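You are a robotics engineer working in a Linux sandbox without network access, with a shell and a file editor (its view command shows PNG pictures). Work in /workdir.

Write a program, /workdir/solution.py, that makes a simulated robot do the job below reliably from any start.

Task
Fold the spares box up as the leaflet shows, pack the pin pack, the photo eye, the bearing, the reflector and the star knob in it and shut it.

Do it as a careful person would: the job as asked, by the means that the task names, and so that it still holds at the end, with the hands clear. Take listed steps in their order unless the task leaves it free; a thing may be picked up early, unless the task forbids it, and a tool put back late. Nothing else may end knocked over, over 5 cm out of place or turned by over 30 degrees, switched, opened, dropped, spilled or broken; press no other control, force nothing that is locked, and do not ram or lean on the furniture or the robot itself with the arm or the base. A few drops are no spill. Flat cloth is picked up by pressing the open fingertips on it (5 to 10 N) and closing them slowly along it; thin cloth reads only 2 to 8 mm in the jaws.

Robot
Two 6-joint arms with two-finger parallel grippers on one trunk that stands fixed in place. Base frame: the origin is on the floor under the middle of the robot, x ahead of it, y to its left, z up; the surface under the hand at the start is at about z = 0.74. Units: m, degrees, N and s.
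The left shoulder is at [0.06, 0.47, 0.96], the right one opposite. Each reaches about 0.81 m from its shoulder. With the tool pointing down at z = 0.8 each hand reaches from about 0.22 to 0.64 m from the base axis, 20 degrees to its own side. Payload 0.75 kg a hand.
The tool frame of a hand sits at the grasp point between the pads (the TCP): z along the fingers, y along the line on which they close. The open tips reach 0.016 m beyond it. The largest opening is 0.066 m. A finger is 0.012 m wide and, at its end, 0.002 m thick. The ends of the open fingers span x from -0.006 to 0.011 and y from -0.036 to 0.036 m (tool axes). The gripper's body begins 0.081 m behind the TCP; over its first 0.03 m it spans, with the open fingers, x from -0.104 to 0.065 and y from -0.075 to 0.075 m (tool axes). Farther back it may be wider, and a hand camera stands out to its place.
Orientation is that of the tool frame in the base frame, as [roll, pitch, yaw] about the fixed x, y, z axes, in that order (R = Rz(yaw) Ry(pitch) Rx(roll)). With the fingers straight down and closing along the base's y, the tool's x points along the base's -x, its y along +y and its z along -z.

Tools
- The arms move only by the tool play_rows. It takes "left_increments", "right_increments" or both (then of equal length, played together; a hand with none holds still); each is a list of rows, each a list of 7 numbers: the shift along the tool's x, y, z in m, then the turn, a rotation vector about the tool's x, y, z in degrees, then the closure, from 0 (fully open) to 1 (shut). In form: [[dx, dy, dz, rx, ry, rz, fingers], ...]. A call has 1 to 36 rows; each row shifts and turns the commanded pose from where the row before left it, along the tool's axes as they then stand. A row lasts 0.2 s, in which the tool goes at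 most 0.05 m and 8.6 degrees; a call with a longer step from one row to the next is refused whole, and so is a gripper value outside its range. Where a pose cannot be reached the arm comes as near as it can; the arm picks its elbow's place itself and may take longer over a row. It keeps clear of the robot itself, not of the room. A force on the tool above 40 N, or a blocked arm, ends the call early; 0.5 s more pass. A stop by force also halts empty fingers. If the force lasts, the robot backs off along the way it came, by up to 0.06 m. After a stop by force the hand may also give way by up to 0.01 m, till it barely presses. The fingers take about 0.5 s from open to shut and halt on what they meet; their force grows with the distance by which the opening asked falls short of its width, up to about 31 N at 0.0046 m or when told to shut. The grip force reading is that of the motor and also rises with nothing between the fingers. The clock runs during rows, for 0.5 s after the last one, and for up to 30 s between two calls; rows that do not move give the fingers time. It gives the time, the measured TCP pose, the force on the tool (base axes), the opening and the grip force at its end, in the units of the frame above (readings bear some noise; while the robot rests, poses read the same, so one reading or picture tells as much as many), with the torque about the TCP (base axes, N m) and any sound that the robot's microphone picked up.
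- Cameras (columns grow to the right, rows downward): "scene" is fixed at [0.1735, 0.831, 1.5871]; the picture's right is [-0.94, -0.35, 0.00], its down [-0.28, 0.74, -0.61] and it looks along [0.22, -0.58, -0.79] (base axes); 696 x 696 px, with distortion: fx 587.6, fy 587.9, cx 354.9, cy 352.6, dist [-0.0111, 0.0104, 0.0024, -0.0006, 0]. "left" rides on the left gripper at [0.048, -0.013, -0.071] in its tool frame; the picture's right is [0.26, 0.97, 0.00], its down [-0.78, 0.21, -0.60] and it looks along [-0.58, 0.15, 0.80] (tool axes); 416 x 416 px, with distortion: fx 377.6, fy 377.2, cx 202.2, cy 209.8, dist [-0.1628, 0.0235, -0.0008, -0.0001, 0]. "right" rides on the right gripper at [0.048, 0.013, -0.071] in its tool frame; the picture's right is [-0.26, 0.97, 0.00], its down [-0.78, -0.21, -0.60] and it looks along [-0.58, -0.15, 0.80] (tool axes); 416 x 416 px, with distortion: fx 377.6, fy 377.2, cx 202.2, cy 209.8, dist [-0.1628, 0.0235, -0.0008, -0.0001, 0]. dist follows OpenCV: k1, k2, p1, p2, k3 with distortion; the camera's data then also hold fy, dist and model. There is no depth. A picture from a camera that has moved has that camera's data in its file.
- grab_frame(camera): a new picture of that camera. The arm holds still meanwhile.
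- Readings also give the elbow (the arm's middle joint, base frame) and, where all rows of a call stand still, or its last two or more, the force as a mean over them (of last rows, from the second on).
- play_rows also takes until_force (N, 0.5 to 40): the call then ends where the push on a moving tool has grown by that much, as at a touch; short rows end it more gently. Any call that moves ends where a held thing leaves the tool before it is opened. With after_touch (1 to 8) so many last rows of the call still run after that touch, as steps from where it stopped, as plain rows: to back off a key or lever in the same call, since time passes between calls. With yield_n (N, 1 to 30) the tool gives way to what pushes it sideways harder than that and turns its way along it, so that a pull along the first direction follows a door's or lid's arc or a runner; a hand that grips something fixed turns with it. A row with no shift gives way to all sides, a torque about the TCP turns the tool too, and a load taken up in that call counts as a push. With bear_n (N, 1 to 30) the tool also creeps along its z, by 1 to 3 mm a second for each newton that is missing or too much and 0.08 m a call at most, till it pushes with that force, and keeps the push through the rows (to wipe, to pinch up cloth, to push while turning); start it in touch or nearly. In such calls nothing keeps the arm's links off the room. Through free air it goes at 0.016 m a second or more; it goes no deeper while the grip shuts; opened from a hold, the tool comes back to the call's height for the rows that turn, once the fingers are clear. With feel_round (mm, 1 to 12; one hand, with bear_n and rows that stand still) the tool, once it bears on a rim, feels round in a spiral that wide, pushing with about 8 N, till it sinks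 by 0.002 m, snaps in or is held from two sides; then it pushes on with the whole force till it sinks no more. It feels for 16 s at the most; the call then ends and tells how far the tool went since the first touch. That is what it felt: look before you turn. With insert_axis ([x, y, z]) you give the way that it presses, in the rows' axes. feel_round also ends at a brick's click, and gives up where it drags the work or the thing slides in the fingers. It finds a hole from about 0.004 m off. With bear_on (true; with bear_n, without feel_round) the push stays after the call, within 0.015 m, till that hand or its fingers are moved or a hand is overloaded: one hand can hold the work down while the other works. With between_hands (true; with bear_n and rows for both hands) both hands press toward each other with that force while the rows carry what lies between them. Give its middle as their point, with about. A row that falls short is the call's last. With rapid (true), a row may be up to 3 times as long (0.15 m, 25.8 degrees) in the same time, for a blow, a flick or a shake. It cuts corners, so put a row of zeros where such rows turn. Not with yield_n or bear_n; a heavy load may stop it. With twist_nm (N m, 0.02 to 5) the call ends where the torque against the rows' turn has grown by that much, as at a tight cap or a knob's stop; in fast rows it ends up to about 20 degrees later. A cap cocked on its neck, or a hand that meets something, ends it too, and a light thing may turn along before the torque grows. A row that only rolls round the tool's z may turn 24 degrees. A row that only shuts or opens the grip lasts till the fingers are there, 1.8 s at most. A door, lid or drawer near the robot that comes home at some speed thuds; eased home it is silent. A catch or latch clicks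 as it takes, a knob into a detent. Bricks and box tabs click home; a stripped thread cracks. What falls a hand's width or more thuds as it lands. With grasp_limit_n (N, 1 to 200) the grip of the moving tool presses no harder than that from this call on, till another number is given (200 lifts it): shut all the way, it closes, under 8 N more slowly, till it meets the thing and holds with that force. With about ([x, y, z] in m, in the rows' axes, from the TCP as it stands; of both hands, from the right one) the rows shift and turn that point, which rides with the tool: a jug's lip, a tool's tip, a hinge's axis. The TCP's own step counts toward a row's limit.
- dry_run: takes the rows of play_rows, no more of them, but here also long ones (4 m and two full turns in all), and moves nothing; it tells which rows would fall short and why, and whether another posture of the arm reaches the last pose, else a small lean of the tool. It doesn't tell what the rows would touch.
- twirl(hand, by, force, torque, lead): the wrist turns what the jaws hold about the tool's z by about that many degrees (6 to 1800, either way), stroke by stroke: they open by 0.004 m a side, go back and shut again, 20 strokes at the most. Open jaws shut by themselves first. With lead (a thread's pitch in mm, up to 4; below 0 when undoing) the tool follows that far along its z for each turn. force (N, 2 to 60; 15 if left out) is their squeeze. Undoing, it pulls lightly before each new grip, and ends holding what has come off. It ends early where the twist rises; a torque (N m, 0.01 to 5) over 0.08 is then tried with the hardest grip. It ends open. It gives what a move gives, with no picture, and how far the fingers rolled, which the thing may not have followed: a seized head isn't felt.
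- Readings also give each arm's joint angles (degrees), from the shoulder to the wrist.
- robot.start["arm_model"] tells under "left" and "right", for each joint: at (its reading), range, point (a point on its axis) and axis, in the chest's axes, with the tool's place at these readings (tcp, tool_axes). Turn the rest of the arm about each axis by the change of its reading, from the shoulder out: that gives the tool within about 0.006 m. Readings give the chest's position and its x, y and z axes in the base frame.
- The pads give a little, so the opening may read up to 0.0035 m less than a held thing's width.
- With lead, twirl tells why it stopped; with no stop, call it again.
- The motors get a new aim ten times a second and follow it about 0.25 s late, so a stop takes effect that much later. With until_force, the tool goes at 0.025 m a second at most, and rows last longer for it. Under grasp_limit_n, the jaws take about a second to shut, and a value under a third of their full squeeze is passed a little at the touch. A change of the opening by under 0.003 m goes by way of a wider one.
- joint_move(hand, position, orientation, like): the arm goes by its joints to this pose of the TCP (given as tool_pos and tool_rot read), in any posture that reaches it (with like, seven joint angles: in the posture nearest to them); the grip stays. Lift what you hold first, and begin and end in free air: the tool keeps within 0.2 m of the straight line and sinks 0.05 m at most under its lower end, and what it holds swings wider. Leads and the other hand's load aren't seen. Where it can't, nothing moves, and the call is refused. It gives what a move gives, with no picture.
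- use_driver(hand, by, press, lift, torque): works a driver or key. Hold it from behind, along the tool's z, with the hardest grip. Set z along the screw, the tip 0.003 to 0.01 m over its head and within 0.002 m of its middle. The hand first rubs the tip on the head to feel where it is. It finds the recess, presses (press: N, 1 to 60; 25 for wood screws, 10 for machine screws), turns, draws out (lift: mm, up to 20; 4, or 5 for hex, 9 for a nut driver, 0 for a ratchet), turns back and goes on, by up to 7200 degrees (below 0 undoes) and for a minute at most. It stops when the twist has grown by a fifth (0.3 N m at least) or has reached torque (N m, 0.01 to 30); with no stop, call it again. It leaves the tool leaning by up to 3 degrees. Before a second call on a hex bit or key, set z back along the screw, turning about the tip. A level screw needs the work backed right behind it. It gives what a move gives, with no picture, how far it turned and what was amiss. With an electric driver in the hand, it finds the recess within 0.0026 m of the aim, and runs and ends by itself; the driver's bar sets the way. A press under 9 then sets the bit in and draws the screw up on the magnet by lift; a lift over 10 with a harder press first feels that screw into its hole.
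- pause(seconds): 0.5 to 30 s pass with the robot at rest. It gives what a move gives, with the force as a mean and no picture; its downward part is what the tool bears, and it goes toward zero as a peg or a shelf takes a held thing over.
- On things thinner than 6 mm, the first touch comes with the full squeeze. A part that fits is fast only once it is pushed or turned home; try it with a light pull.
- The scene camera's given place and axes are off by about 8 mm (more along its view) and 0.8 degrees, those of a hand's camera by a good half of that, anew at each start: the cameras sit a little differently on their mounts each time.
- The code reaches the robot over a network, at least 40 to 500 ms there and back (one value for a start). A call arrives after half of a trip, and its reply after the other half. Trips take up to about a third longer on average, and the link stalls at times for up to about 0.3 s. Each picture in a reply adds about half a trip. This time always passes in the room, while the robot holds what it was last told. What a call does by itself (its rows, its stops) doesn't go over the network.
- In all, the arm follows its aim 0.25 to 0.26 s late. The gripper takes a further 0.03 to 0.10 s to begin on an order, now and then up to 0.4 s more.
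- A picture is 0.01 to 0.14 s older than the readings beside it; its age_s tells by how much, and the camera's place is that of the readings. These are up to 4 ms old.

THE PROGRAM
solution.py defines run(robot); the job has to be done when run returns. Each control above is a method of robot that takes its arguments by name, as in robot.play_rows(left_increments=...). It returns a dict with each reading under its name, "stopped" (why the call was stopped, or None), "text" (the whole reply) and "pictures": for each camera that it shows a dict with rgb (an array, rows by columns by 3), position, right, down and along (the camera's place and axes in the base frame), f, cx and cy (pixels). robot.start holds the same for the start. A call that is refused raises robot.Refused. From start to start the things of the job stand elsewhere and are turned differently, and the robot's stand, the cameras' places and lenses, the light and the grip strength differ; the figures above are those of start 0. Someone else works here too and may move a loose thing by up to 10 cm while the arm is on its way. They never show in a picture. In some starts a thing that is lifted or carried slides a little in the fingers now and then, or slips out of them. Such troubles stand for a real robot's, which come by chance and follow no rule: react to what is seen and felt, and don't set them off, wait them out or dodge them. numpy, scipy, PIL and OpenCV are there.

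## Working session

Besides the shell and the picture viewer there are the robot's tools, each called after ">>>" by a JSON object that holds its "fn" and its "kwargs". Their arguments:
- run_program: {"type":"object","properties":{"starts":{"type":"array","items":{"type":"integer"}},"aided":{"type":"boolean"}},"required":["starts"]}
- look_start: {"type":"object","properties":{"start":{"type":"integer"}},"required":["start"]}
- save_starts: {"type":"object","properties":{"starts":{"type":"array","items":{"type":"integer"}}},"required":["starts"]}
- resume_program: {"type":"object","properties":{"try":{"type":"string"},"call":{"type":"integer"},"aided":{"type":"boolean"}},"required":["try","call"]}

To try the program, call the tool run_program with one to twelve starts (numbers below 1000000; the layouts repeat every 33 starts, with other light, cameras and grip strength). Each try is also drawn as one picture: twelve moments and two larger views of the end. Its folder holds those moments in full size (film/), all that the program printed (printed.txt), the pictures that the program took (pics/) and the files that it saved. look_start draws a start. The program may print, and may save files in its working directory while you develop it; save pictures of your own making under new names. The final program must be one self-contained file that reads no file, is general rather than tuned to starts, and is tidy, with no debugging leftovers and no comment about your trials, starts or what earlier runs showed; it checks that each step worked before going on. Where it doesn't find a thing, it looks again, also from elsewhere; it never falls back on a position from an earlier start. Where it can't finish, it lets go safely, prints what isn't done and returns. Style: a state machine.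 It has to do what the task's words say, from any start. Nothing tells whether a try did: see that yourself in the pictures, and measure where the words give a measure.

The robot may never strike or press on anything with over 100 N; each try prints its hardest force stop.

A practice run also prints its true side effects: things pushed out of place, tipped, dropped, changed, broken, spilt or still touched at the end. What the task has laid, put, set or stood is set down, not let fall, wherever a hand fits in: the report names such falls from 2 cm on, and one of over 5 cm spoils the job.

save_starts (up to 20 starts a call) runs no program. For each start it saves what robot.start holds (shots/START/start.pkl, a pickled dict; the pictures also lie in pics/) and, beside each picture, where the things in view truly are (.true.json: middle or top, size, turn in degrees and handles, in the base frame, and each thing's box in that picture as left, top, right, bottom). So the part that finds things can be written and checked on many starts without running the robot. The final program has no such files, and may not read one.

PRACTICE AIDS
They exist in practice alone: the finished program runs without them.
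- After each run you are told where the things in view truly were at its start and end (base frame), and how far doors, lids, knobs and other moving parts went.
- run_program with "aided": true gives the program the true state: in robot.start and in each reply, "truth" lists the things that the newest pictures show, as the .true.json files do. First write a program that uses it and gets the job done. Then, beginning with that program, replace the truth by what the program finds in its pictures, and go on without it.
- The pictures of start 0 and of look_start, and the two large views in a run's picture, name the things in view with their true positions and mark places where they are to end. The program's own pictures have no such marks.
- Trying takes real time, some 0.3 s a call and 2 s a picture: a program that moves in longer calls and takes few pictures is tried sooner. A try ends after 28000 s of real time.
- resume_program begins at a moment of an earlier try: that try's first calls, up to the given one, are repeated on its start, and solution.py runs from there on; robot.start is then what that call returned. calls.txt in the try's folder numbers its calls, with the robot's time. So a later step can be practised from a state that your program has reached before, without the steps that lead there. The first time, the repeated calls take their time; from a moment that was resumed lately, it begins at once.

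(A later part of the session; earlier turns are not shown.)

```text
truly, parts that move: spares box back wall turns from 90 (shut) to 0 (open) degrees: -0 at the start, -0.8 to 91 on the way, 88.7 at the end; spares box left side turns from 90 (shut) to 0 (open) degrees: -0 at the start, -0 to 157.2 on the way, 91.2 at the end; spares box front wall turns from 90 (shut) to 0 (open) degrees: -0 at the start, -0.2 to 90 on the way, 89.4 at the end; spares box left back ear turns from 90 (shut) to 0 (open) degrees: 0 at the start, -67.1 to 172 on the way, 100.5 at the end; spares box right side turns from 90 (shut) to 0 (open) degrees: 0 at the start, 0 to 148.7 on the way, 89.9 at the end; spares box inner wall turns from 90 (shut) to 0 (open) degrees: 0 at the start, 0 to 110.1 on the way, 98.7 at the end; spares box wall top turns from 90 (shut) to 0 (open) degrees: -0 at the start, -0 to 97.5 on the way, 80.3 at the end; spares box left front ear turns from 90 (shut) to 0 (open) degrees: -0 at the start, -67.1 to 146.7 on the way, 89.6 at the end
#179 making room for the folded box: the photo eye is not rightly in the fingers
#607 The box is folded, packed and shut.
END #607 t=1196 real 1594s cpu 77s None {'survey': 1, 'calibrate': 2, 'make_room': 1, 'fold_sides': 15, 'clear_stand': 6, 'fold_front_ears': 5, 'lift_front': 2, 'roll_front': 2, 'fold_back_ears': 3, 'crease_lid': 12, 'raise_back': 3, 'pack': 6, 'shut': 1}

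start 26: the program ran to its end; ended at 1005 s after 553 calls; force stops 1, the hardest at 40 N; side effects: none; picture: runs/066_start26/film.png
truly, at the start (base frame, m): spares box middle [0.337, 0.229, 0.741], turned -8.0 degrees; pin pack middle [0.302, -0.147, 0.751], turned -178.0 degrees; spares box inside top [0.337, 0.231, 0.743], turned -8.0 degrees; photo eye middle [0.324, -0.074, 0.75], turned 18.0 degrees; bearing middle [0.504, -0.186, 0.748], turned 129.0 degrees; reflector middle [0.485, -0.028, 0.748], turned -95.0 degrees; star knob middle [0.563, -0.112, 0.752], turned 68.0 degrees; inert cartridge middle [0.345, -0.785, 0.754], turned 3.0 degrees; inert cartridge middle [0.311, -0.785, 0.754], turned 3.0 degrees; inert cartridge middle [0.379, -0.785, 0.754], turned 3.0 degrees; inert cartridge middle [0.277, -0.785, 0.754], turned 3.0 degrees; inert cartridge middle [0.413, -0.785, 0.754], turned 3.0 degrees; pierced side plate middle [0.5, -0.84, 0.825], turned 0.0 degrees; grooved rubber pad middle [0.345, -0.785, 0.745], turned -90.0 degrees; spares box front wall middle [0.323, 0.129, 0.741], turned to -0.0 degrees (shut 90.0, open 0.0); spares box wall top middle [0.319, 0.103, 0.741], turned to -0.0 degrees (shut 90.0, open 0.0)
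truly, at the end (base frame, m): spares box middle [0.404, -0.004, 0.742], turned -1.0 degrees; pin pack middle [0.385, -0.339, 0.751], turned 22.0 degrees; spares box inside top [0.404, -0.003, 0.743], turned -1.0 degrees; photo eye middle [0.342, -0.254, 0.75], turned -144.0 degrees; bearing middle [0.504, -0.186, 0.748], turned 129.0 degrees; reflector middle [0.468, -0.27, 0.748], turned -153.0 degrees; star knob middle [0.563, -0.112, 0.752], turned 68.0 degrees; spares box left lid wing middle [0.326, 0.198, 0.759], turned to 91.9 degrees (shut 90.0, open 0.0); spares box wall top middle [0.403, -0.08, 0.787], turned to 80.2 degrees (shut 90.0, open 0.0); spares box left back ear middle [0.344, 0.068, 0.763], turned to 100.8 degrees (shut 90.0, open 0.0); spares box front wall middle [0.403, -0.084, 0.764], turned to 89.5 degrees (shut 90.0, open 0.0); spares box inner wall middle [0.403, -0.077, 0.766], turned to 98.8 degrees (shut 90.0, open 0.0); spares box left side middle [0.318, -0.003, 0.764], turned to 91.1 degrees (shut 90.0, open 0.0); spares box lid middle [0.407, 0.194, 0.741], turned to 0.0 degrees (shut 90.0, open 0.0); spares box lid flap middle [0.409, 0.286, 0.742], turned to 0.7 degrees (shut 90.0, open 0.0); spares box right front ear middle [0.461, -0.081, 0.764], turned to 89.6 degrees (shut 90.0, open 0.0)
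truly, parts that move: spares box front wall turns from 90 (shut) to 0 (open) degrees: -0 at the start, -0.2 to 90 on the way, 89.5 at the end; spares box wall top turns from 90 (shut) to 0 (open) degrees: -0 at the start, -0 to 97.9 on the way, 80.2 at the end; spares box left side turns from 90 (shut) to 0 (open) degrees: 0 at the start, 0 to 150.2 on the way, 91.1 at the end; spares box left front ear turns from 90 (shut) to 0 (open) degrees: -0 at the start, -43.1 to 149.2 on the way, 89.6 at the end; spares box left back ear turns from 90 (shut) to 0 (open) degrees: 0 at the start, -43.1 to 172 on the way, 100.8 at the end; spares box inner wall turns from 90 (shut) to 0 (open) degrees: 0 at the start, -1 to 109.8 on the way, 98.8 at the end; spares box back wall turns from 90 (shut) to 0 (open) degrees: -0 at the start, -0.6 to 0.3 on the way, -0 at the end; spares box left lid wing turns from 90 (shut) to 0 (open) degrees: 0 at the start, 0 to 159 on the way, 91.9 at the end
#550 Not done: creasing the wings and the flap, raising the back wall, packing the parts, shutting the lid.
END #553 t=1005 real 1447s cpu 71s crease_lid {'survey': 1, 'calibrate': 2, 'make_room': 1, 'fold_sides': 13, 'clear_stand': 3, 'fold_front_ears': 5, 'lift_front': 3, 'roll_front': 2, 'fold_back_ears': 3, 'crease_lid': 19}

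start 29: the program ran to its end; ended at 992 s after 413 calls; force stops 0; side effects: none; picture: runs/066_start29/film.png
truly, at the start (base frame, m): spares box middle [0.501, 0.313, 0.741], turned -14.0 degrees; pin pack middle [0.498, -0.214, 0.751], turned 128.0 degrees; spares box inside top [0.502, 0.314, 0.743], turned -14.0 degrees; photo eye middle [0.456, 0.074, 0.75], turned -180.0 degrees; bearing middle [0.332, -0.05, 0.748], turned -59.0 degrees; reflector middle [0.576, -0.175, 0.748], turned 94.0 degrees; star knob middle [0.41, -0.079, 0.752], turned 136.0 degrees; spares box left front ear middle [0.37, 0.238, 0.741], turned to -0.0 degrees (shut 90.0, open 0.0); spares box front wall middle [0.477, 0.214, 0.741], turned to -0.0 degrees (shut 90.0, open 0.0); spares box wall top middle [0.47, 0.189, 0.741], turned to -0.0 degrees (shut 90.0, open 0.0); spares box inner wall middle [0.464, 0.164, 0.741], turned to 0.0 degrees (shut 90.0, open 0.0); spares box left side middle [0.396, 0.339, 0.741], turned to 0.0 degrees (shut 90.0, open 0.0); spares box right front ear middle [0.582, 0.185, 0.741], turned to -0.0 degrees (shut 90.0, open 0.0); spares box right side middle [0.607, 0.286, 0.741], turned to 0.0 degrees (shut 90.0, open 0.0); spares box left back ear middle [0.42, 0.437, 0.741], turned to 0.0 degrees (shut 90.0, open 0.0); spares box back wall middle [0.526, 0.411, 0.741], turned to -0.0 degrees (shut 90.0, open 0.0)
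truly, at the end (base frame, m): spares box middle [0.394, 0.009, 0.741], turned 2.0 degrees; pin pack middle [0.572, -0.287, 0.751], turned 19.0 degrees; spares box inside top [0.394, 0.01, 0.743], turned 2.0 degrees; photo eye middle [0.418, -0.262, 0.75], turned -150.0 degrees; bearing middle [0.32, -0.232, 0.748], turned -73.0 degrees; reflector middle [0.576, -0.175, 0.748], turned 94.0 degrees; star knob middle [0.477, -0.315, 0.752], turned 109.0 degrees; spares box inner wall middle [0.397, -0.096, 0.802], turned to 59.4 degrees (shut 90.0, open 0.0); spares box wall top middle [0.398, -0.102, 0.778], turned to 1.2 degrees (shut 90.0, open 0.0); spares box left front ear middle [0.338, -0.071, 0.765], turned to 85.6 degrees (shut 90.0, open 0.0); spares box front wall middle [0.397, -0.085, 0.759], turned to 49.5 degrees (shut 90.0, open 0.0); spares box left side middle [0.307, 0.005, 0.764], turned to 88.2 degrees (shut 90.0, open 0.0); spares box right front ear middle [0.454, -0.066, 0.764], turned to 87.9 degrees (shut 90.0, open 0.0); spares box right side middle [0.48, 0.012, 0.764], turned to 90.0 degrees (shut 90.0, open 0.0); spares box left back ear middle [0.294, 0.105, 0.764], turned to -19.8 degrees (shut 90.0, open 0.0)
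truly, parts that move: spares box left front ear turns from 90 (shut) to 0 (open) degrees: -0 at the start, -42.6 to 147 on the way, 85.6 at the end; spares box front wall turns from 90 (shut) to 0 (open) degrees: -0 at the start, -0.2 to 87 on the way, 49.5 at the end; spares box wall top turns from 90 (shut) to 0 (open) degrees: -0 at the start, -6 to 14.2 on the way, 1.2 at the end; spares box inner wall turns from 90 (shut) to 0 (open) degrees: 0 at the start, 0 to 127.3 on the way, 59.4 at the end; spares box left side turns from 90 (shut) to 0 (open) degrees: 0 at the start, 0 to 150 on the way, 88.2 at the end; spares box right front ear turns from 90 (shut) to 0 (open) degrees: -0 at the start, -51.7 to 153.8 on the way, 87.9 at the end; spares box right side turns from 90 (shut) to 0 (open) degrees: 0 at the start, 0 to 152.6 on the way, 90 at the end; spares box left back ear turns from 90 (shut) to 0 (open) degrees: 0 at the start, -42.6 to 0.3 on the way, -19.8 at the end
#238 making room for the folded box: the photo eye is not rightly in the fingers
#385 rolling the front wall in: the inner wall does not go down
#405 rolling the front wall in: the inner wall does not go down
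#413 Not done: rolling the front wall in, folding in the back ears, creasing the wings and the flap, raising the ba
END #413 t=991 real 1297s cpu 44s roll_front {'survey': 1, 'calibrate': 2, 'make_room': 1, 'fold_sides': 17, 'clear_stand': 5, 'fold_front_ears': 5, 'lift_front': 3, 'roll_front': 4}

start 30: the program ran to its end; ended at 1215 s after 621 calls; force stops 4, the hardest at 40 N; side effects: none; picture: runs/066_start30/film.png
truly, at the start (base frame, m): spares box middle [0.333, 0.295, 0.741], turned 10.0 degrees; pin pack middle [0.345, 0.014, 0.751], turned -2.0 degrees; spares box inside top [0.333, 0.297, 0.743], turned 10.0 degrees; photo eye middle [0.539, -0.107, 0.75], turned -170.0 degrees; bearing middle [0.399, -0.058, 0.748], turned -165.0 degrees; reflector middle [0.534, 0.069, 0.748], turned 23.0 degrees; star knob middle [0.477, -0.042, 0.752], turned -144.0 degrees; spares box front wall middle [0.351, 0.195, 0.741], turned to -0.0 degrees (shut 90.0, open 0.0); spares box wall top middle [0.356, 0.169, 0.741], turned to -0.0 degrees (shut 90.0, open 0.0); spares box inner wall middle [0.36, 0.144, 0.741], turned to 0.0 degrees (shut 90.0, open 0.0); spares box right front ear middle [0.459, 0.211, 0.741], turned to -0.0 degrees (shut 90.0, open 0.0); spares box right side middle [0.441, 0.314, 0.741], turned to 0.0 degrees (shut 90.0, open 0.0); spares box left front ear middle [0.245, 0.173, 0.741], turned to -0.0 degrees (shut 90.0, open 0.0); spares box left side middle [0.226, 0.276, 0.741], turned to 0.0 degrees (shut 90.0, open 0.0); spares box back wall middle [0.316, 0.395, 0.741], turned to -0.0 degrees (shut 90.0, open 0.0); spares box right back ear middle [0.423, 0.414, 0.741], turned to 0.0 degrees (shut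 90.0, open 0.0)
truly, at the end (base frame, m): spares box middle [0.392, 0.0, 0.742], turned 6.0 degrees; pin pack middle [0.62, -0.265, 0.751], turned 22.0 degrees; spares box inside top [0.392, 0.001, 0.743], turned 6.0 degrees; photo eye middle [0.572, -0.13, 0.75], turned -144.0 degrees; bearing middle [0.337, -0.225, 0.748], turned -176.0 degrees; reflector middle [0.533, -0.223, 0.748], turned 28.0 degrees; star knob middle [0.45, -0.238, 0.752], turned 171.0 degrees; spares box left lid wing middle [0.291, 0.191, 0.759], turned to 93.3 degrees (shut 90.0, open 0.0); spares box wall top middle [0.4, -0.076, 0.787], turned to 80.0 degrees (shut 90.0, open 0.0); spares box left side middle [0.307, -0.009, 0.764], turned to 91.4 degrees (shut 90.0, open 0.0); spares box front wall middle [0.4, -0.079, 0.764], turned to 89.5 degrees (shut 90.0, open 0.0); spares box inner wall middle [0.4, -0.072, 0.766], turned to 98.9 degrees (shut 90.0, open 0.0); spares box left back ear middle [0.324, 0.064, 0.763], turned to 100.2 degrees (shut 90.0, open 0.0); spares box lid flap middle [0.363, 0.282, 0.756], turned to 51.4 degrees (shut 90.0, open 0.0); spares box right front ear middle [0.458, -0.07, 0.764], turned to 89.6 degrees (shut 90.0, open 0.0); spares box lid middle [0.372, 0.197, 0.741], turned to 0.0 degrees (shut 90.0, open 0.0)
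truly, parts that move: spares box front wall turns from 90 (shut) to 0 (open) degrees: -0 at the start, -0.2 to 90 on the way, 89.5 at the end; spares box wall top turns from 90 (shut) to 0 (open) degrees: -0 at the start, -0.1 to 97.7 on the way, 80 at the end; spares box inner wall turns from 90 (shut) to 0 (open) degrees: 0 at the start, -1.4 to 110.2 on the way, 98.9 at the end; spares box right front ear turns from 90 (shut) to 0 (open) degrees: -0 at the start, -35.8 to 152.2 on the way, 89.6 at the end; spares box right side turns from 90 (shut) to 0 (open) degrees: 0 at the start, 0 to 148.4 on the way, 90.1 at the end; spares box left front ear turns from 90 (shut) to 0 (open) degrees: -0 at the start, -43.7 to 148.3 on the way, 89.6 at the end; spares box left side turns from 90 (shut) to 0 (open) degrees: 0 at the start, 0 to 150.3 on the way, 91.4 at the end; spares box back wall turns from 90 (shut) to 0 (open) degrees: -0 at the start, -0.1 to 0.3 on the way, -0 at the end
#165 folding up the sides: stopped in row 2 (left hand): the force on the tool passed its limit at 40 N (the readin
#217 making room for the folded box: the fingers came down on the reflector
#225 making room for the folded box: stopped in row 5 (right hand): the force on the tool passed its limit at 40 N 
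#232 making room for the folded box: the right hand cannot reach [522.  71.  11.]
#240 making room for the folded box: stopped in row 5 (right hand): the force on the tool passed its limit at 40 N 
#618 Not done: creasing the wings and the flap, raising the back wall, packing the parts, shutting the lid.
END #621 t=1215 real 1616s cpu 81s crease_lid {'survey': 1, 'calibrate': 2, 'make_room': 1, 'fold_sides': 16, 'clear_stand': 9, 'fold_front_ears': 6, 'lift_front': 2, 'roll_front': 2, 'fold_back_ears': 3, 'crease_lid': 19}

start 32: the program ran to its end; ended at 1371 s after 689 calls; force stops 3, the hardest at 48 N; side effects: none; picture: runs/066_start32/film.png
truly, at the start (base frame, m): spares box middle [0.408, 0.334, 0.741], turned -16.0 degrees; pin pack middle [0.487, 0.109, 0.751], turned 100.0 degrees; spares box inside top [0.408, 0.336, 0.743], turned -16.0 degrees; photo eye middle [0.512, 0.015, 0.75], turned 27.0 degrees; bearing middle [0.316, -0.085, 0.748], turned -97.0 degrees; reflector middle [0.491, -0.163, 0.748], turned 175.0 degrees; star knob middle [0.392, -0.018, 0.752], turned -2.0 degrees; spares box front wall middle [0.38, 0.237, 0.741], turned to -0.0 degrees (shut 90.0, open 0.0); spares box wall top middle [0.373, 0.212, 0.741], turned to -0.0 degrees (shut 90.0, open 0.0); spares box inner wall middle [0.366, 0.187, 0.741], turned to 0.0 degrees (shut 90.0, open 0.0); spares box right front ear middle [0.484, 0.205, 0.741], turned to -0.0 degrees (shut 90.0, open 0.0); spares box left front ear middle [0.274, 0.264, 0.741], turned to -0.0 degrees (shut 90.0, open 0.0); spares box right side middle [0.513, 0.305, 0.741], turned to 0.0 degrees (shut 90.0, open 0.0); spares box left side middle [0.303, 0.364,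 0.741], turned to 0.0 degrees (shut 90.0, open 0.0); spares box back wall middle [0.435, 0.432, 0.741], turned to -0.0 degrees (shut 90.0, open 0.0); spares box right back ear middle [0.54, 0.402, 0.741], turned to 0.0 degrees (shut 90.0, open 0.0)
truly, at the end (base frame, m): spares box middle [0.377, -0.023, 0.741], turned 4.0 degrees; spares box wall top middle [0.383, -0.099, 0.787], turned to 79.6 degrees (shut 90.0, open 0.0); spares box left side middle [0.292, -0.029, 0.764], turned to 91.0 degrees (shut 90.0, open 0.0); spares box front wall middle [0.383, -0.102, 0.764], turned to 89.5 degrees (shut 90.0, open 0.0); spares box left lid wing middle [0.297, -0.025, 0.769], turned to 95.8 degrees (shut 90.0, open 0.0); spares box inner wall middle [0.383, -0.095, 0.766], turned to 99.4 degrees (shut 90.0, open 0.0); spares box lid flap middle [0.383, -0.091, 0.768], turned to 87.8 degrees (shut 90.0, open 0.0); spares box lid middle [0.377, -0.016, 0.786], turned to 92.0 degrees (shut 90.0, open 0.0); spares box back wall middle [0.372, 0.057, 0.764], turned to 88.2 degrees (shut 90.0, open 0.0); spares box right lid wing middle [0.457, -0.013, 0.769], turned to 97.6 degrees (shut 90.0, open 0.0); spares box right side middle [0.464, -0.016, 0.764], turned to 89.8 degrees (shut 90.0, open 0.0); inert cartridge middle [0.277, -0.635, 0.754], turned 3.0 degrees; spares box right back ear middle [0.433, 0.054, 0.764], turned to 97.3 degrees (shut 90.0, open 0.0); inert cartridge middle [0.311, -0.635, 0.754], turned 3.0 degrees
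truly, parts that move: spares box front wall turns from 90 (shut) to 0 (open) degrees: -0 at the start, -0.2 to 90 on the way, 89.5 at the end; spares box wall top turns from 90 (shut) to 0 (open) degrees: -0 at the start, -0.1 to 96.6 on the way, 79.6 at the end; spares box inner wall turns from 90 (shut) to 0 (open) degrees: 0 at the start, -0.2 to 109.5 on the way, 99.4 at the end; spares box right front ear turns from 90 (shut) to 0 (open) degrees: -0 at the start, -31.8 to 152.2 on the way, 89.6 at the end; spares box left front ear turns from 90 (shut) to 0 (open) degrees: -0 at the start, -60.3 to 147.6 on the way, 89.6 at the end; spares box right side turns from 90 (shut) to 0 (open) degrees: 0 at the start, 0 to 149.3 on the way, 89.8 at the end; spares box left side turns from 90 (shut) to 0 (open) degrees: 0 at the start, 0 to 155 on the way, 91 at the end; spares box back wall turns from 90 (shut) to 0 (open) degrees: -0 at the start, -0.5 to 91 on the way, 88.2 at the end
#642 packing the parts: the star knob is not rightly in the fingers
#689 The box is folded, packed and shut.
END #689 t=1371 real 1812s cpu 80s None {'survey': 1, 'calibrate': 2, 'make_room': 2, 'fold_sides': 16, 'clear_stand': 4, 'fold_front_ears': 6, 'lift_front': 4, 'roll_front': 2, 'fold_back_ears': 3, 'crease_lid': 13, 'raise_back': 3, 'pack': 7, 'shut': 1}

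start 48: the program ran to its end; ended at 1362 s after 634 calls; force stops 0; side effects: none; picture: runs/066_start48/film.png
truly, at the start (base frame, m): spares box middle [0.362, 0.205, 0.741], turned -5.0 degrees; pin pack middle [0.397, -0.115, 0.751], turned -95.0 degrees; spares box inside top [0.363, 0.207, 0.743], turned -5.0 degrees; photo eye middle [0.593, -0.128, 0.75], turned -3.0 degrees; bearing middle [0.351, 0.003, 0.748], turned -80.0 degrees; reflector middle [0.478, 0.002, 0.748], turned 147.0 degrees; star knob middle [0.284, -0.083, 0.752], turned -114.0 degrees; spares box right side middle [0.471, 0.196, 0.741], turned to 0.0 degrees (shut 90.0, open 0.0); spares box right back ear middle [0.48, 0.297, 0.741], turned to 0.0 degrees (shut 90.0, open 0.0); spares box back wall middle [0.371, 0.307, 0.741], turned to -0.0 degrees (shut 90.0, open 0.0); spares box right front ear middle [0.462, 0.092, 0.741], turned to -0.0 degrees (shut 90.0, open 0.0); spares box front wall middle [0.354, 0.104, 0.741], turned to -0.0 degrees (shut 90.0, open 0.0); spares box wall top middle [0.351, 0.078, 0.741], turned to -0.0 degrees (shut 90.0, open 0.0); spares box left side middle [0.254, 0.215, 0.741], turned to 0.0 degrees (shut 90.0, open 0.0); spares box right lid wing middle [0.479, 0.397, 0.741], turned to 0.0 degrees (shut 90.0, open 0.0); spares box lid middle [0.38, 0.403, 0.741], turned to 0.0 degrees (shut 90.0, open 0.0)
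truly, at the end (base frame, m): spares box middle [0.394, -0.008, 0.741], turned 1.0 degrees; spares box wall top middle [0.395, -0.084, 0.787], turned to 80.3 degrees (shut 90.0, open 0.0); spares box front wall middle [0.395, -0.088, 0.764], turned to 89.4 degrees (shut 90.0, open 0.0); spares box inner wall middle [0.395, -0.081, 0.765], turned to 98.7 degrees (shut 90.0, open 0.0); spares box left side middle [0.308, -0.01, 0.764], turned to 91.3 degrees (shut 90.0, open 0.0); spares box lid flap middle [0.395, -0.077, 0.763], turned to 86.4 degrees (shut 90.0, open 0.0); spares box left lid wing middle [0.314, -0.006, 0.767], turned to 97.2 degrees (shut 90.0, open 0.0); spares box lid middle [0.394, -0.002, 0.784], turned to 93.5 degrees (shut 90.0, open 0.0); spares box back wall middle [0.393, 0.071, 0.764], turned to 88.5 degrees (shut 90.0, open 0.0); spares box right back ear middle [0.454, 0.064, 0.764], turned to 98.4 degrees (shut 90.0, open 0.0); spares box right lid wing middle [0.474, -0.003, 0.767], turned to 97.8 degrees (shut 90.0, open 0.0); spares box right side middle [0.481, -0.007, 0.764], turned to 89.9 degrees (shut 90.0, open 0.0)
truly, parts that move: spares box right side turns from 90 (shut) to 0 (open) degrees: 0 at the start, 0 to 150.8 on the way, 89.9 at the end; spares box right back ear turns from 90 (shut) to 0 (open) degrees: 0 at the start, -45.6 to 172 on the way, 98.4 at the end; spares box back wall turns from 90 (shut) to 0 (open) degrees: -0 at the start, -0.3 to 91.4 on the way, 88.5 at the end; spares box right front ear turns from 90 (shut) to 0 (open) degrees: -0 at the start, -45.6 to 152.9 on the way, 89.9 at the end; spares box front wall turns from 90 (shut) to 0 (open) degrees: -0 at the start, -0.1 to 90 on the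 way, 89.4 at the end; spares box wall top turns from 90 (shut) to 0 (open) degrees: -0 at the start, -0.1 to 96.9 on the way, 80.3 at the end; spares box left side turns from 90 (shut) to 0 (open) degrees: 0 at the start, 0 to 154.1 on the way, 91.3 at the end; spares box right lid wing turns from 90 (shut) to 0 (open) degrees: 0 at the start, 0 to 166.5 on the way, 97.8 at the end
#25 moving the parts out of the way: the bearing has slipped
#634 The box is folded, packed and shut.
END #634 t=1362 real 1766s cpu 82s None {'survey': 1, 'calibrate': 2, 'make_room': 4, 'fold_sides': 15, 'clear_stand': 2, 'fold_front_ears': 5, 'lift_front': 3, 'roll_front': 2, 'fold_back_ears': 3, 'crease_lid': 12, 'raise_back': 3, 'pack': 6, 'shut': 1}

start 49: the program ran to its end; ended at 1102 s after 582 calls; force stops 1, the hardest at 40 N; side effects: none; picture: runs/066_start49/film.png
truly, at the start (base frame, m): spares box middle [0.387, 0.267, 0.741], turned 26.0 degrees; pin pack middle [0.595, -0.081, 0.751], turned 114.0 degrees; spares box inside top [0.386, 0.269, 0.743], turned 26.0 degrees; photo eye middle [0.297, -0.046, 0.75], turned -89.0 degrees; bearing middle [0.481, -0.213, 0.748], turned 0.0 degrees; reflector middle [0.396, -0.013, 0.748], turned 115.0 degrees; star knob middle [0.483, -0.11, 0.752], turned 65.0 degrees; spares box left front ear middle [0.334, 0.126, 0.741], turned to -0.0 degrees (shut 90.0, open 0.0); spares box left side middle [0.288, 0.22, 0.741], turned to 0.0 degrees (shut 90.0, open 0.0); spares box front wall middle [0.431, 0.176, 0.741], turned to -0.0 degrees (shut 90.0, open 0.0); spares box wall top middle [0.442, 0.152, 0.741], turned to -0.0 degrees (shut 90.0, open 0.0); spares box inner wall middle [0.453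, 0.129, 0.741], turned to 0.0 degrees (shut 90.0, open 0.0); spares box left back ear middle [0.245, 0.311, 0.741], turned to 0.0 degrees (shut 90.0, open 0.0); spares box back wall middle [0.343, 0.359, 0.741], turned to -0.0 degrees (shut 90.0, open 0.0); spares box right front ear middle [0.53, 0.221, 0.741], turned to -0.0 degrees (shut 90.0, open 0.0); spares box right side middle [0.485, 0.315, 0.741], turned to 0.0 degrees (shut 90.0, open 0.0)
truly, at the end (base frame, m): spares box middle [0.441, 0.034, 0.741], turned -46.0 degrees; pin pack middle [0.399, 0.068, 0.754], turned 46.0 degrees; spares box inside top [0.442, 0.035, 0.743], turned -46.0 degrees; photo eye middle [0.41, 0.022, 0.753], turned -136.0 degrees; bearing middle [0.448, -0.016, 0.751], turned 15.0 degrees; reflector middle [0.483, 0.028, 0.751], turned 49.0 degrees; star knob middle [0.471, -0.378, 0.752], turned 30.0 degrees; spares box wall top middle [0.386, -0.019, 0.787], turned to 80.2 degrees (shut 90.0, open 0.0); spares box left side middle [0.381, 0.095, 0.764], turned to 90.8 degrees (shut 90.0, open 0.0); spares box front wall middle [0.384, -0.022, 0.764], turned to 89.5 degrees (shut 90.0, open 0.0); spares box inner wall middle [0.389, -0.017, 0.765], turned to 98.7 degrees (shut 90.0, open 0.0); spares box left lid wing middle [0.498, 0.201, 0.836], turned to 96.7 degrees (shut 90.0, open 0.0); spares box left back ear middle [0.449, 0.127, 0.764], turned to 100.4 degrees (shut 90.0, open 0.0); spares box right side middle [0.501, -0.028, 0.764], turned to 91.2 degrees (shut 90.0, open 0.0)
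truly, parts that move: spares box left front ear turns from 90 (shut) to 0 (open) degrees: -0 at the start, -55.4 to 146.7 on the way, 89.6 at the end; spares box left side turns from 90 (shut) to 0 (open) degrees: 0 at the start, 0 to 153.6 on the way, 90.8 at the end; spares box front wall turns from 90 (shut) to 0 (open) degrees: -0 at the start, -0.2 to 90 on the way, 89.5 at the end; spares box wall top turns from 90 (shut) to 0 (open) degrees: -0 at the start, -0.1 to 97.1 on the way, 80.2 at the end; spares box inner wall turns from 90 (shut) to 0 (open) degrees: 0 at the start, 0 to 109.6 on the way, 98.7 at the end; spares box left back ear turns from 90 (shut) to 0 (open) degrees: 0 at the start, -55.4 to 172 on the way, 100.4 at the end; spares box back wall turns from 90 (shut) to 0 (open) degrees: -0 at the start, -0.5 to 91 on the way, 39.8 at the end; spares box right front ear turns from 90 (shut) to 0 (open) degrees: -0 at the start, -58.7 to 152.7 on the way, 89.6 at the end
#494 packing the parts: the photo eye has come down on something
#557 packing the parts: stopped in row 3 (right hand): the held thing left the tool
#565 packing the parts: there is no way to move the star knob
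#572 packing the parts: the star knob is not rightly in the fingers
#580 packing the parts: there is no way to move the star knob
#582 packing the parts: there is no way to move the star knob
#582 Not done: packing the parts, shutting the lid.
END #582 t=1102 real 1554s cpu 71s pack {'survey': 1, 'calibrate': 2, 'make_room': 1, 'fold_sides': 13, 'clear_stand': 3, 'fold_front_ears': 6, 'lift_front': 2, 'roll_front': 2, 'fold_back_ears': 3, 'crease_lid': 12, 'raise_back': 3, 'pack': 11}

start 33: the program ran to its end; ended at 1471 s after 623 calls; force stops 2, the hardest at 40 N; side effects: none; picture: runs/066_start33/film.png
truly, at the start (base frame, m): spares box middle [0.439, 0.421, 0.741], turned -176.0 degrees; pin pack middle [0.587, -0.02, 0.751], turned 88.0 degrees; spares box inside top [0.439, 0.419, 0.743], turned -176.0 degrees; photo eye middle [0.301, 0.008, 0.75], turned 129.0 degrees; bearing middle [0.299, -0.185, 0.748], turned -128.0 degrees; reflector middle [0.555, 0.072, 0.748], turned -17.0 degrees; star knob middle [0.346, 0.077, 0.752], turned -86.0 degrees; inert cartridge middle [0.379, -0.685, 0.754], turned 3.0 degrees; inert cartridge middle [0.413, -0.685, 0.754], turned 3.0 degrees; inert cartridge middle [0.345, -0.685, 0.754], turned 3.0 degrees; pierced side plate middle [0.5, -0.74, 0.825], turned 0.0 degrees; inert cartridge middle [0.311, -0.685, 0.754], turned 3.0 degrees; grooved rubber pad middle [0.345, -0.685, 0.745], turned -90.0 degrees; inert cartridge middle [0.277, -0.685, 0.754], turned 3.0 degrees; pierced side plate middle [0.55, -0.74, 0.825], turned 0.0 degrees; spares box right back ear middle [0.336, 0.314, 0.741], turned to 0.0 degrees (shut 90.0, open 0.0)
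truly, at the end (base frame, m): spares box middle [0.41, -0.02, 0.741], turned 0.0 degrees; pin pack middle [0.356, -0.014, 0.754], turned 91.0 degrees; spares box inside top [0.41, -0.019, 0.743], turned 0.0 degrees; photo eye middle [0.4, -0.034, 0.753], turned 87.0 degrees; bearing middle [0.451, -0.047, 0.751], turned -148.0 degrees; reflector middle [0.456, 0.005, 0.751], turned -91.0 degrees; star knob middle [0.407, 0.015, 0.755], turned -59.0 degrees; inert cartridge middle [0.277, -0.685, 0.754], turned 3.0 degrees; inert cartridge middle [0.311, -0.685, 0.754], turned 3.0 degrees; inert cartridge middle [0.345, -0.685, 0.754], turned 3.0 degrees; grooved rubber pad middle [0.345, -0.685, 0.745], turned -90.0 degrees; inert cartridge middle [0.379, -0.685, 0.754], turned 3.0 degrees; inert cartridge middle [0.413, -0.685, 0.754], turned 3.0 degrees; short wooden tray middle [0.345, -0.86, 0.751], turned -90.0 degrees; pierced side plate middle [0.5, -0.74, 0.825], turned 0.0 degrees; pierced side plate middle [0.55, -0.74, 0.825], turned 0.0 degrees
truly, parts that move: spares box right back ear turns from 90 (shut) to 0 (open) degrees: 0 at the start, -66.7 to 172 on the way, 98.2 at the end; spares box right front ear turns from 90 (shut) to 0 (open) degrees: -0 at the start, -35.2 to 150.2 on the way, 89.6 at the end; spares box wall top turns from 90 (shut) to 0 (open) degrees: -0 at the start, -0.2 to 97.6 on the way, 80.3 at the end; spares box front wall turns from 90 (shut) to 0 (open) degrees: -0 at the start, -0.2 to 90 on the way, 89.4 at the end; spares box right side turns from 90 (shut) to 0 (open) degrees: 0 at the start, 0 to 157.1 on the way, 89.9 at the end; spares box inner wall turns from 90 (shut) to 0 (open) degrees: 0 at the start, -0.1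 to 109.6 on the way, 98.7 at the end; spares box back wall turns from 90 (shut) to 0 (open) degrees: -0 at the start, -0.3 to 91 on the way, 88.5 at the end; spares box left front ear turns from 90 (shut) to 0 (open) degrees: -0 at the start, -62.7 to 147.9 on the way, 89.6 at the end
#34 folding up the sides: stopped in row 2 (left hand): the force on the tool passed its limit at 40 N (the readin
#52 folding up the sides: stopped in row 2 (left hand): the force on the tool passed its limit at 40 N (the readin
#176 making room for the folded box: the reflector is not rightly in the fingers
#189 making room for the folded box: the reflector has come down on something
#552 packing the parts: the reflector has come down on something
#623 The box is folded, packed and shut.
END #623 t=1470 real 1852s cpu 80s None {'survey': 1, 'calibrate': 2, 'make_room': 1, 'fold_sides': 11, 'clear_stand': 7, 'fold_front_ears': 5, 'lift_front': 2, 'roll_front': 2, 'fold_back_ears': 3, 'crease_lid': 11, 'raise_back': 3, 'pack': 7, 'shut': 1}

start 34: the program ran to its end; ended at 1351 s after 629 calls; force stops 0; side effects: none; picture: runs/066_start34/film.png
truly, at the start (base frame, m): spares box middle [0.429, 0.36, 0.741], turned 48.0 degrees; pin pack middle [0.542, -0.042, 0.751], turned -145.0 degrees; spares box inside top [0.428, 0.361, 0.743], turned 48.0 degrees; photo eye middle [0.369, 0.0, 0.75], turned -64.0 degrees; bearing middle [0.393, 0.09, 0.748], turned 26.0 degrees; reflector middle [0.55, 0.062, 0.748], turned -120.0 degrees; star knob middle [0.268, 0.086, 0.752], turned 146.0 degrees; spares box back wall middle [0.354, 0.428, 0.741], turned to -0.0 degrees (shut 90.0, open 0.0); spares box right back ear middle [0.428, 0.508, 0.741],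 turned to 0.0 degrees (shut 90.0, open 0.0); spares box right side middle [0.503, 0.44, 0.741], turned to 0.0 degrees (shut 90.0, open 0.0); spares box lid middle [0.282, 0.493, 0.741], turned to -0.0 degrees (shut 90.0, open 0.0); spares box left back ear middle [0.281, 0.347, 0.741], turned to 0.0 degrees (shut 90.0, open 0.0); spares box left side middle [0.355, 0.279, 0.741], turned to 0.0 degrees (shut 90.0, open 0.0); spares box right lid wing middle [0.347, 0.568, 0.741], turned to 0.0 degrees (shut 90.0, open 0.0); spares box left lid wing middle [0.213, 0.422, 0.741], turned to 0.0 degrees (shut 90.0, open 0.0); spares box front wall middle [0.504, 0.291, 0.741], turned to -0.0 degrees (shut 90.0, open 0.0)
truly, at the end (base frame, m): spares box middle [0.386, 0.004, 0.741], turned 1.0 degrees; pin pack middle [0.332, 0.007, 0.754], turned -90.0 degrees; spares box inside top [0.385, 0.006, 0.743], turned 1.0 degrees; photo eye middle [0.375, -0.019, 0.753], turned -94.0 degrees; bearing middle [0.426, -0.027, 0.751], turned 55.0 degrees; reflector middle [0.431, 0.028, 0.751], turned -90.0 degrees; star knob middle [0.379, 0.042, 0.755], turned 138.0 degrees; inert cartridge middle [0.345, -0.585, 0.754], turned 3.0 degrees; inert cartridge middle [0.311, -0.585, 0.754], turned 3.0 degrees; inert cartridge middle [0.379, -0.585, 0.754], turned 3.0 degrees; inert cartridge middle [0.277, -0.585, 0.754], turned 3.0 degrees; inert cartridge middle [0.413, -0.585, 0.754], turned 3.0 degrees; grooved rubber pad middle [0.345, -0.585, 0.745], turned -90.0 degrees; pierced side plate middle [0.5, -0.64, 0.825], turned 0.0 degrees; pierced side plate middle [0.55, -0.64, 0.825], turned 0.0 degrees; slotted plate stand middle [0.525, -0.64, 0.754], turned -90.0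 degrees
truly, parts that move: spares box back wall turns from 90 (shut) to 0 (open) degrees: -0 at the start, -0.9 to 91 on the way, 88.2 at the end; spares box right back ear turns from 90 (shut) to 0 (open) degrees: 0 at the start, -31 to 172 on the way, 95.7 at the end; spares box right side turns from 90 (shut) to 0 (open) degrees: 0 at the start, 0 to 149 on the way, 88.6 at the end; spares box lid turns from 90 (shut) to 0 (open) degrees: -0 at the start, -0.3 to 94.4 on the way, 94.4 at the end; spares box left back ear turns from 90 (shut) to 0 (open) degrees: 0 at the start, -54.2 to 172 on the way, 92.3 at the end; spares box left side turns from 90 (shut) to 0 (open) degrees: 0 at the start, 0 to 153.2 on the way, 89.7 at the end; spares box right lid wing turns from 90 (shut) to 0 (open) degrees: 0 at the start, 0 to 167.8 on the way, 98.3 at the end; spares box left lid wing turns from 90 (shut) to 0 (open) degrees: 0 at the start, 0 to 165.8 on the way, 96.8 at the end
#170 making room for the folded box: the reflector has come down on something
#190 making room for the folded box: the reflector has come down on something
#208 making room for the folded box: the reflector has come down on something
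#629 The box is folded, packed and shut.
END #629 t=1350 real 1797s cpu 88s None {'survey': 1, 'calibrate': 2, 'make_room': 1, 'fold_sides': 12, 'clear_stand': 9, 'fold_front_ears': 6, 'lift_front': 2, 'roll_front': 2, 'fold_back_ears': 3, 'crease_lid': 11, 'raise_back': 4, 'pack': 6, 'shut': 1}

start 38: the program ran to its end; ended at 1283 s after 603 calls; force stops 1, the hardest at 40 N; side effects: none; picture: runs/066_start38/film.png
truly, at the start (base frame, m): spares box middle [0.39, 0.252, 0.741], turned -12.0 degrees; pin pack middle [0.293, -0.069, 0.751], turned 50.0 degrees; spares box inside top [0.39, 0.253, 0.743], turned -12.0 degrees; photo eye middle [0.428, 0.016, 0.75], turned 73.0 degrees; bearing middle [0.51, 0.016, 0.748], turned -91.0 degrees; reflector middle [0.452, -0.184, 0.748], turned -18.0 degrees; star knob middle [0.42, -0.085, 0.752], turned 73.0 degrees; spares box front wall middle [0.368, 0.152, 0.741], turned to -0.0 degrees (shut 90.0, open 0.0); spares box wall top middle [0.363, 0.127, 0.741], turned to -0.0 degrees (shut 90.0, open 0.0); spares box left side middle [0.283, 0.275, 0.741], turned to 0.0 degrees (shut 90.0, open 0.0); spares box left front ear middle [0.261, 0.173, 0.741], turned to -0.0 degrees (shut 90.0, open 0.0); spares box inner wall middle [0.357, 0.102, 0.741], turned to 0.0 degrees (shut 90.0, open 0.0); spares box right side middle [0.497, 0.228, 0.741], turned to 0.0 degrees (shut 90.0, open 0.0); spares box back wall middle [0.411, 0.351, 0.741], turned to -0.0 degrees (shut 90.0, open 0.0); spares box right front ear middle [0.474, 0.127, 0.741], turned to -0.0 degrees (shut 90.0, open 0.0); spares box left back ear middle [0.305, 0.373, 0.741], turned to 0.0 degrees (shut 90.0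, open 0.0)
truly, at the end (base frame, m): spares box middle [0.392, -0.009, 0.741], turned -1.0 degrees; spares box wall top middle [0.391, -0.085, 0.787], turned to 80.4 degrees (shut 90.0, open 0.0); spares box front wall middle [0.391, -0.089, 0.764], turned to 89.4 degrees (shut 90.0, open 0.0); spares box inner wall middle [0.391, -0.081, 0.765], turned to 98.5 degrees (shut 90.0, open 0.0); spares box lid flap middle [0.391, -0.077, 0.763], turned to 86.4 degrees (shut 90.0, open 0.0); spares box left side middle [0.306, -0.008, 0.764], turned to 91.2 degrees (shut 90.0, open 0.0); spares box left lid wing middle [0.313, -0.004, 0.767], turned to 97.6 degrees (shut 90.0, open 0.0); spares box lid middle [0.392, -0.003, 0.784], turned to 93.5 degrees (shut 90.0, open 0.0); spares box right lid wing middle [0.472, -0.007, 0.767], turned to 98.2 degrees (shut 90.0, open 0.0); spares box right side middle [0.479, -0.011, 0.764], turned to 89.9 degrees (shut 90.0, open 0.0); spares box back wall middle [0.394, 0.07, 0.764], turned to 88.5 degrees (shut 90.0, open 0.0)
truly, parts that move: spares box front wall turns from 90 (shut) to 0 (open) degrees: -0 at the start, -0.2 to 90 on the way, 89.4 at the end; spares box wall top turns from 90 (shut) to 0 (open) degrees: -0 at the start, -0 to 97.5 on the way, 80.4 at the end; spares box left side turns from 90 (shut) to 0 (open) degrees: 0 at the start, 0 to 155.4 on the way, 91.2 at the end; spares box left front ear turns from 90 (shut) to 0 (open) degrees: -0 at the start, -61.2 to 143.5 on the way, 89.6 at the end; spares box inner wall turns from 90 (shut) to 0 (open) degrees: 0 at the start, 0 to 110.2 on the way, 98.5 at the end; spares box right side turns from 90 (shut) to 0 (open) degrees: 0 at the start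, 0 to 151.5 on the way, 89.9 at the end; spares box back wall turns from 90 (shut) to 0 (open) degrees: -0 at the start, -0.4 to 91 on the way, 88.5 at the end; spares box right front ear turns from 90 (shut) to 0 (open) degrees: -0 at the start, -44.6 to 152.5 on the way, 90.2 at the end
#603 The box is folded, packed and shut.
END #603 t=1283 real 1687s cpu 75s None {'survey': 1, 'calibrate': 2, 'make_room': 2, 'fold_sides': 11, 'clear_stand': 4, 'fold_front_ears': 5, 'lift_front': 2, 'roll_front': 2, 'fold_back_ears': 3, 'crease_lid': 13, 'raise_back': 4, 'pack': 6, 'shut': 1}
```

```bash
cd /workdir; cat tmp/lg.py | head -30; sed -n '/clear_stand/,$p' runs/066_start17/log.txt | cut -c1-170 | head -120
```

```text
import sys,pickle,numpy as np,os,glob,builtins
os.makedirs('/tmp/g',exist_ok=True); os.chdir('/tmp/g')
src=''.join(open(f).read() for f in sorted(glob.glob('/workdir/lib/[a-w]_*.py')))
exec(compile(src,'lib','exec'))
_dev=open('/workdir/lib/x_dev.py').read(); exec(_dev[_dev.index('TN='):_dev.index('def slim')])
np.set_printoptions(precision=1,suppress=True,linewidth=200)
def log(run): return pickle.load(open(f'/workdir/runs/{run}/log.pkl','rb'))
def rgb(e): return cv2.imdecode(np.frombuffer(e['pic']['png'],np.uint8),1)
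def belief(e): return thaw(e['belief'],{})
def view(e,b=None):
    b=b or belief(e); return b.adopt(View(e['cam'],dict(e['pic'],rgb=rgb(e))))
def ck(run,n):
    st=pickle.load(open(f'/workdir/runs/{run}/ck_{n}.pkl','rb')); g=thaw(st['job'],{}); g.readings=st['readings']; return g
def sheet(ims,cols=4,size=416,name='m'):
    ims=[cv2.resize(i,(size,size),interpolation=cv2.INTER_AREA if len(i)>size else cv2.INTER_CUBIC) for i in ims]; ims+=[ims[0]*0]*(-len(ims)%cols)
    cv2.imwrite(f'/workdir/tmp/{name}.png',np.vstack([np.hstack(ims[i:i+cols]) for i in range(0,len(ims),cols)])[...,::-1])
def label(im,t): im=np.ascontiguousarray(im); cv2.putText(im,str(t),(4,int(len(im)/22)),0,len(im)/800,(255,255,0),1+len(im)//600); return im
def crop(e,r=150):
    im=rgb(e)
    if e['cam']!='scene': return im
    b=belief(e); v=view(e,b); u=np.clip(v.project(b.box.at(0,60)).astype(int),r,696-r); return v.rgb[u[1]-r:u[1]+r,u[0]-r:u[0]+r]
#152 t=312 [492s cpu 22] clear_stand
 #152 take photo eye [485.8  26.1] right [ 88.  24. -12.]
   spot photo eye r True [489.   26.4] err [ -1.  -11.4] 2 z10 tilt0
 #164 take reflector [560.9  87.5] left [287.  33.   0.]
   spot reflector l True [561.4  83.5] err [ 1.6 -2.5] -1 z8 tilt0
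 #176 take star knob [469.3 122.5] right [55.4 40.   0. ]
   spot star knob r True [472.6 121.4] err [ 0.4 -3.4]  z12 tilt0
#188 t=403 [587s cpu 24] fold_front_ears
 #188 take pin pack [520.5 -93.6] right [463.  24.   0.]
   spot pin pack r True [523.7 -89.2] err [ -1.7 -10.8] -1 z11 tilt0
 #199 take bearing [368.8  21.5] right [57.9 15.   0. ]
   spot bearing r True [370.   19.7] err [ 1.  -2.7]  z8 tilt0
 #210 carry from [477.5 388. ] -16 to [392.   -1.4]
  #213 look l 212/69 err[ 3.6 -0.8] -0.4  
  #219 look l+s 650/50 err[ 1.1 -4. ] 0.2 back ear-=-29(-32) 
  #222 look l+s 706/32 err[ 1.2 -3.5] 0.2 back ear-=-28(-32) 
 #224 turn_ear front ear- (-10, -10) 1.5
  #226 look r 26/1 err[ 0.9 -4.2] 0.3 back ear-=-28(-32) 
  #234 look r+s 579/69 err[ 1.2 -3.4] 0.5 back ear-=-28(-32) ->front ear-=79
 #234 turn_ear front ear+ (0, 10) 1.5
  #236 look r 73/46 err[ 0.4 -3.8] -0.4 back ear-=-28(-32) 
  #244 look r+s 586/85 err[ 1.5 -3.5] -0.3 back ear-=-27(-32) ->front ear+=83
#245 t=534 [757s cpu 29] lift_front
 #245 work inner 0 along0 pitch0 at [385.5   6.5] 0
  #248 look r 68/3 err[ 0.5 -4.2] -0.5  
  #250 look r 52/3 err[-0.4 -3.7] -0.3 back ear-=-27(-32) 
  #264 look r+s 543/15 err[ 1.6 -3.2] -0.6  ->inner=13
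#264 t=568 [798s cpu 30] roll_front
  #268 look l+s 576/80 err[ 1.7 -3.4] -0.7 back ear-=-27(-32) 
 #270 roll
  #272 look r 44/11 err[ 0.5 -3. ] -0.8  
   MSG#278 stopped in row 5 (right hand): the held thing left the tool; the commanded pose is now the measured one
   MSG#285 heard: click, click
  #289 look r+s 448/94 err[ 0.2 -2.4] -0.9 front=46(89) top=18(80) inner=39(99) front ear+=84(90) side-=85(90) front ear-=80(90) ->front=46 ->top=18 ->inner=39
  WRONG front 46->89
  WRONG top 18->80
  WRONG inner 39->99
 #289 roll
  #291 poor fit 3/50
  #292 look r+s 333/49 err[ 0.1 -3.3] -0.9 top=19(80) inner=39(99) front ear+=84(90) side-=85(90) front ear-=80(90) 
  WRONG top 19->80
  WRONG inner 39->99
  #305 look r+s 435/105 err[-0.3 -2.7] -0.5 front=46(89) top=18(80) inner=39(99) front ear+=84(90) side-=85(90) front ear-=81(90) ->front=46 ->top=18 ->inner=39
  WRONG front 46->89
  WRONG top 18->80
  WRONG inner 39->99
 #305 roll
  #307 poor fit 13/48
  #308 look r+s 341/49 err[-0.4 -4. ] -0.5 top=19(80) inner=39(99) front ear+=84(90) side-=85(90) front ear-=81(90) 
  WRONG top 19->80
  WRONG inner 39->99
  #321 look r+s 431/105 err[-0.6 -2.5] -0.9 front=46(90) top=18(80) inner=39(99) front ear+=84(90) side-=85(90) front ear-=82(90) ->front=46 ->top=18 ->inner=39
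  WRONG front 46->90
  WRONG top 18->80
  WRONG inner 39->99
#321 Not done: rolling the front wall in, folding in the back ears, creasing the wings and the flap, raising the ba
END #327 t=719 real 990s cpu 44s roll_front {'survey': 1, 'calibrate': 2, 'make_room': 1, 'fold_sides': 12, 'clear_stand': 4, 'fold_front_ears': 6, 'lift_front': 2, 'roll
```

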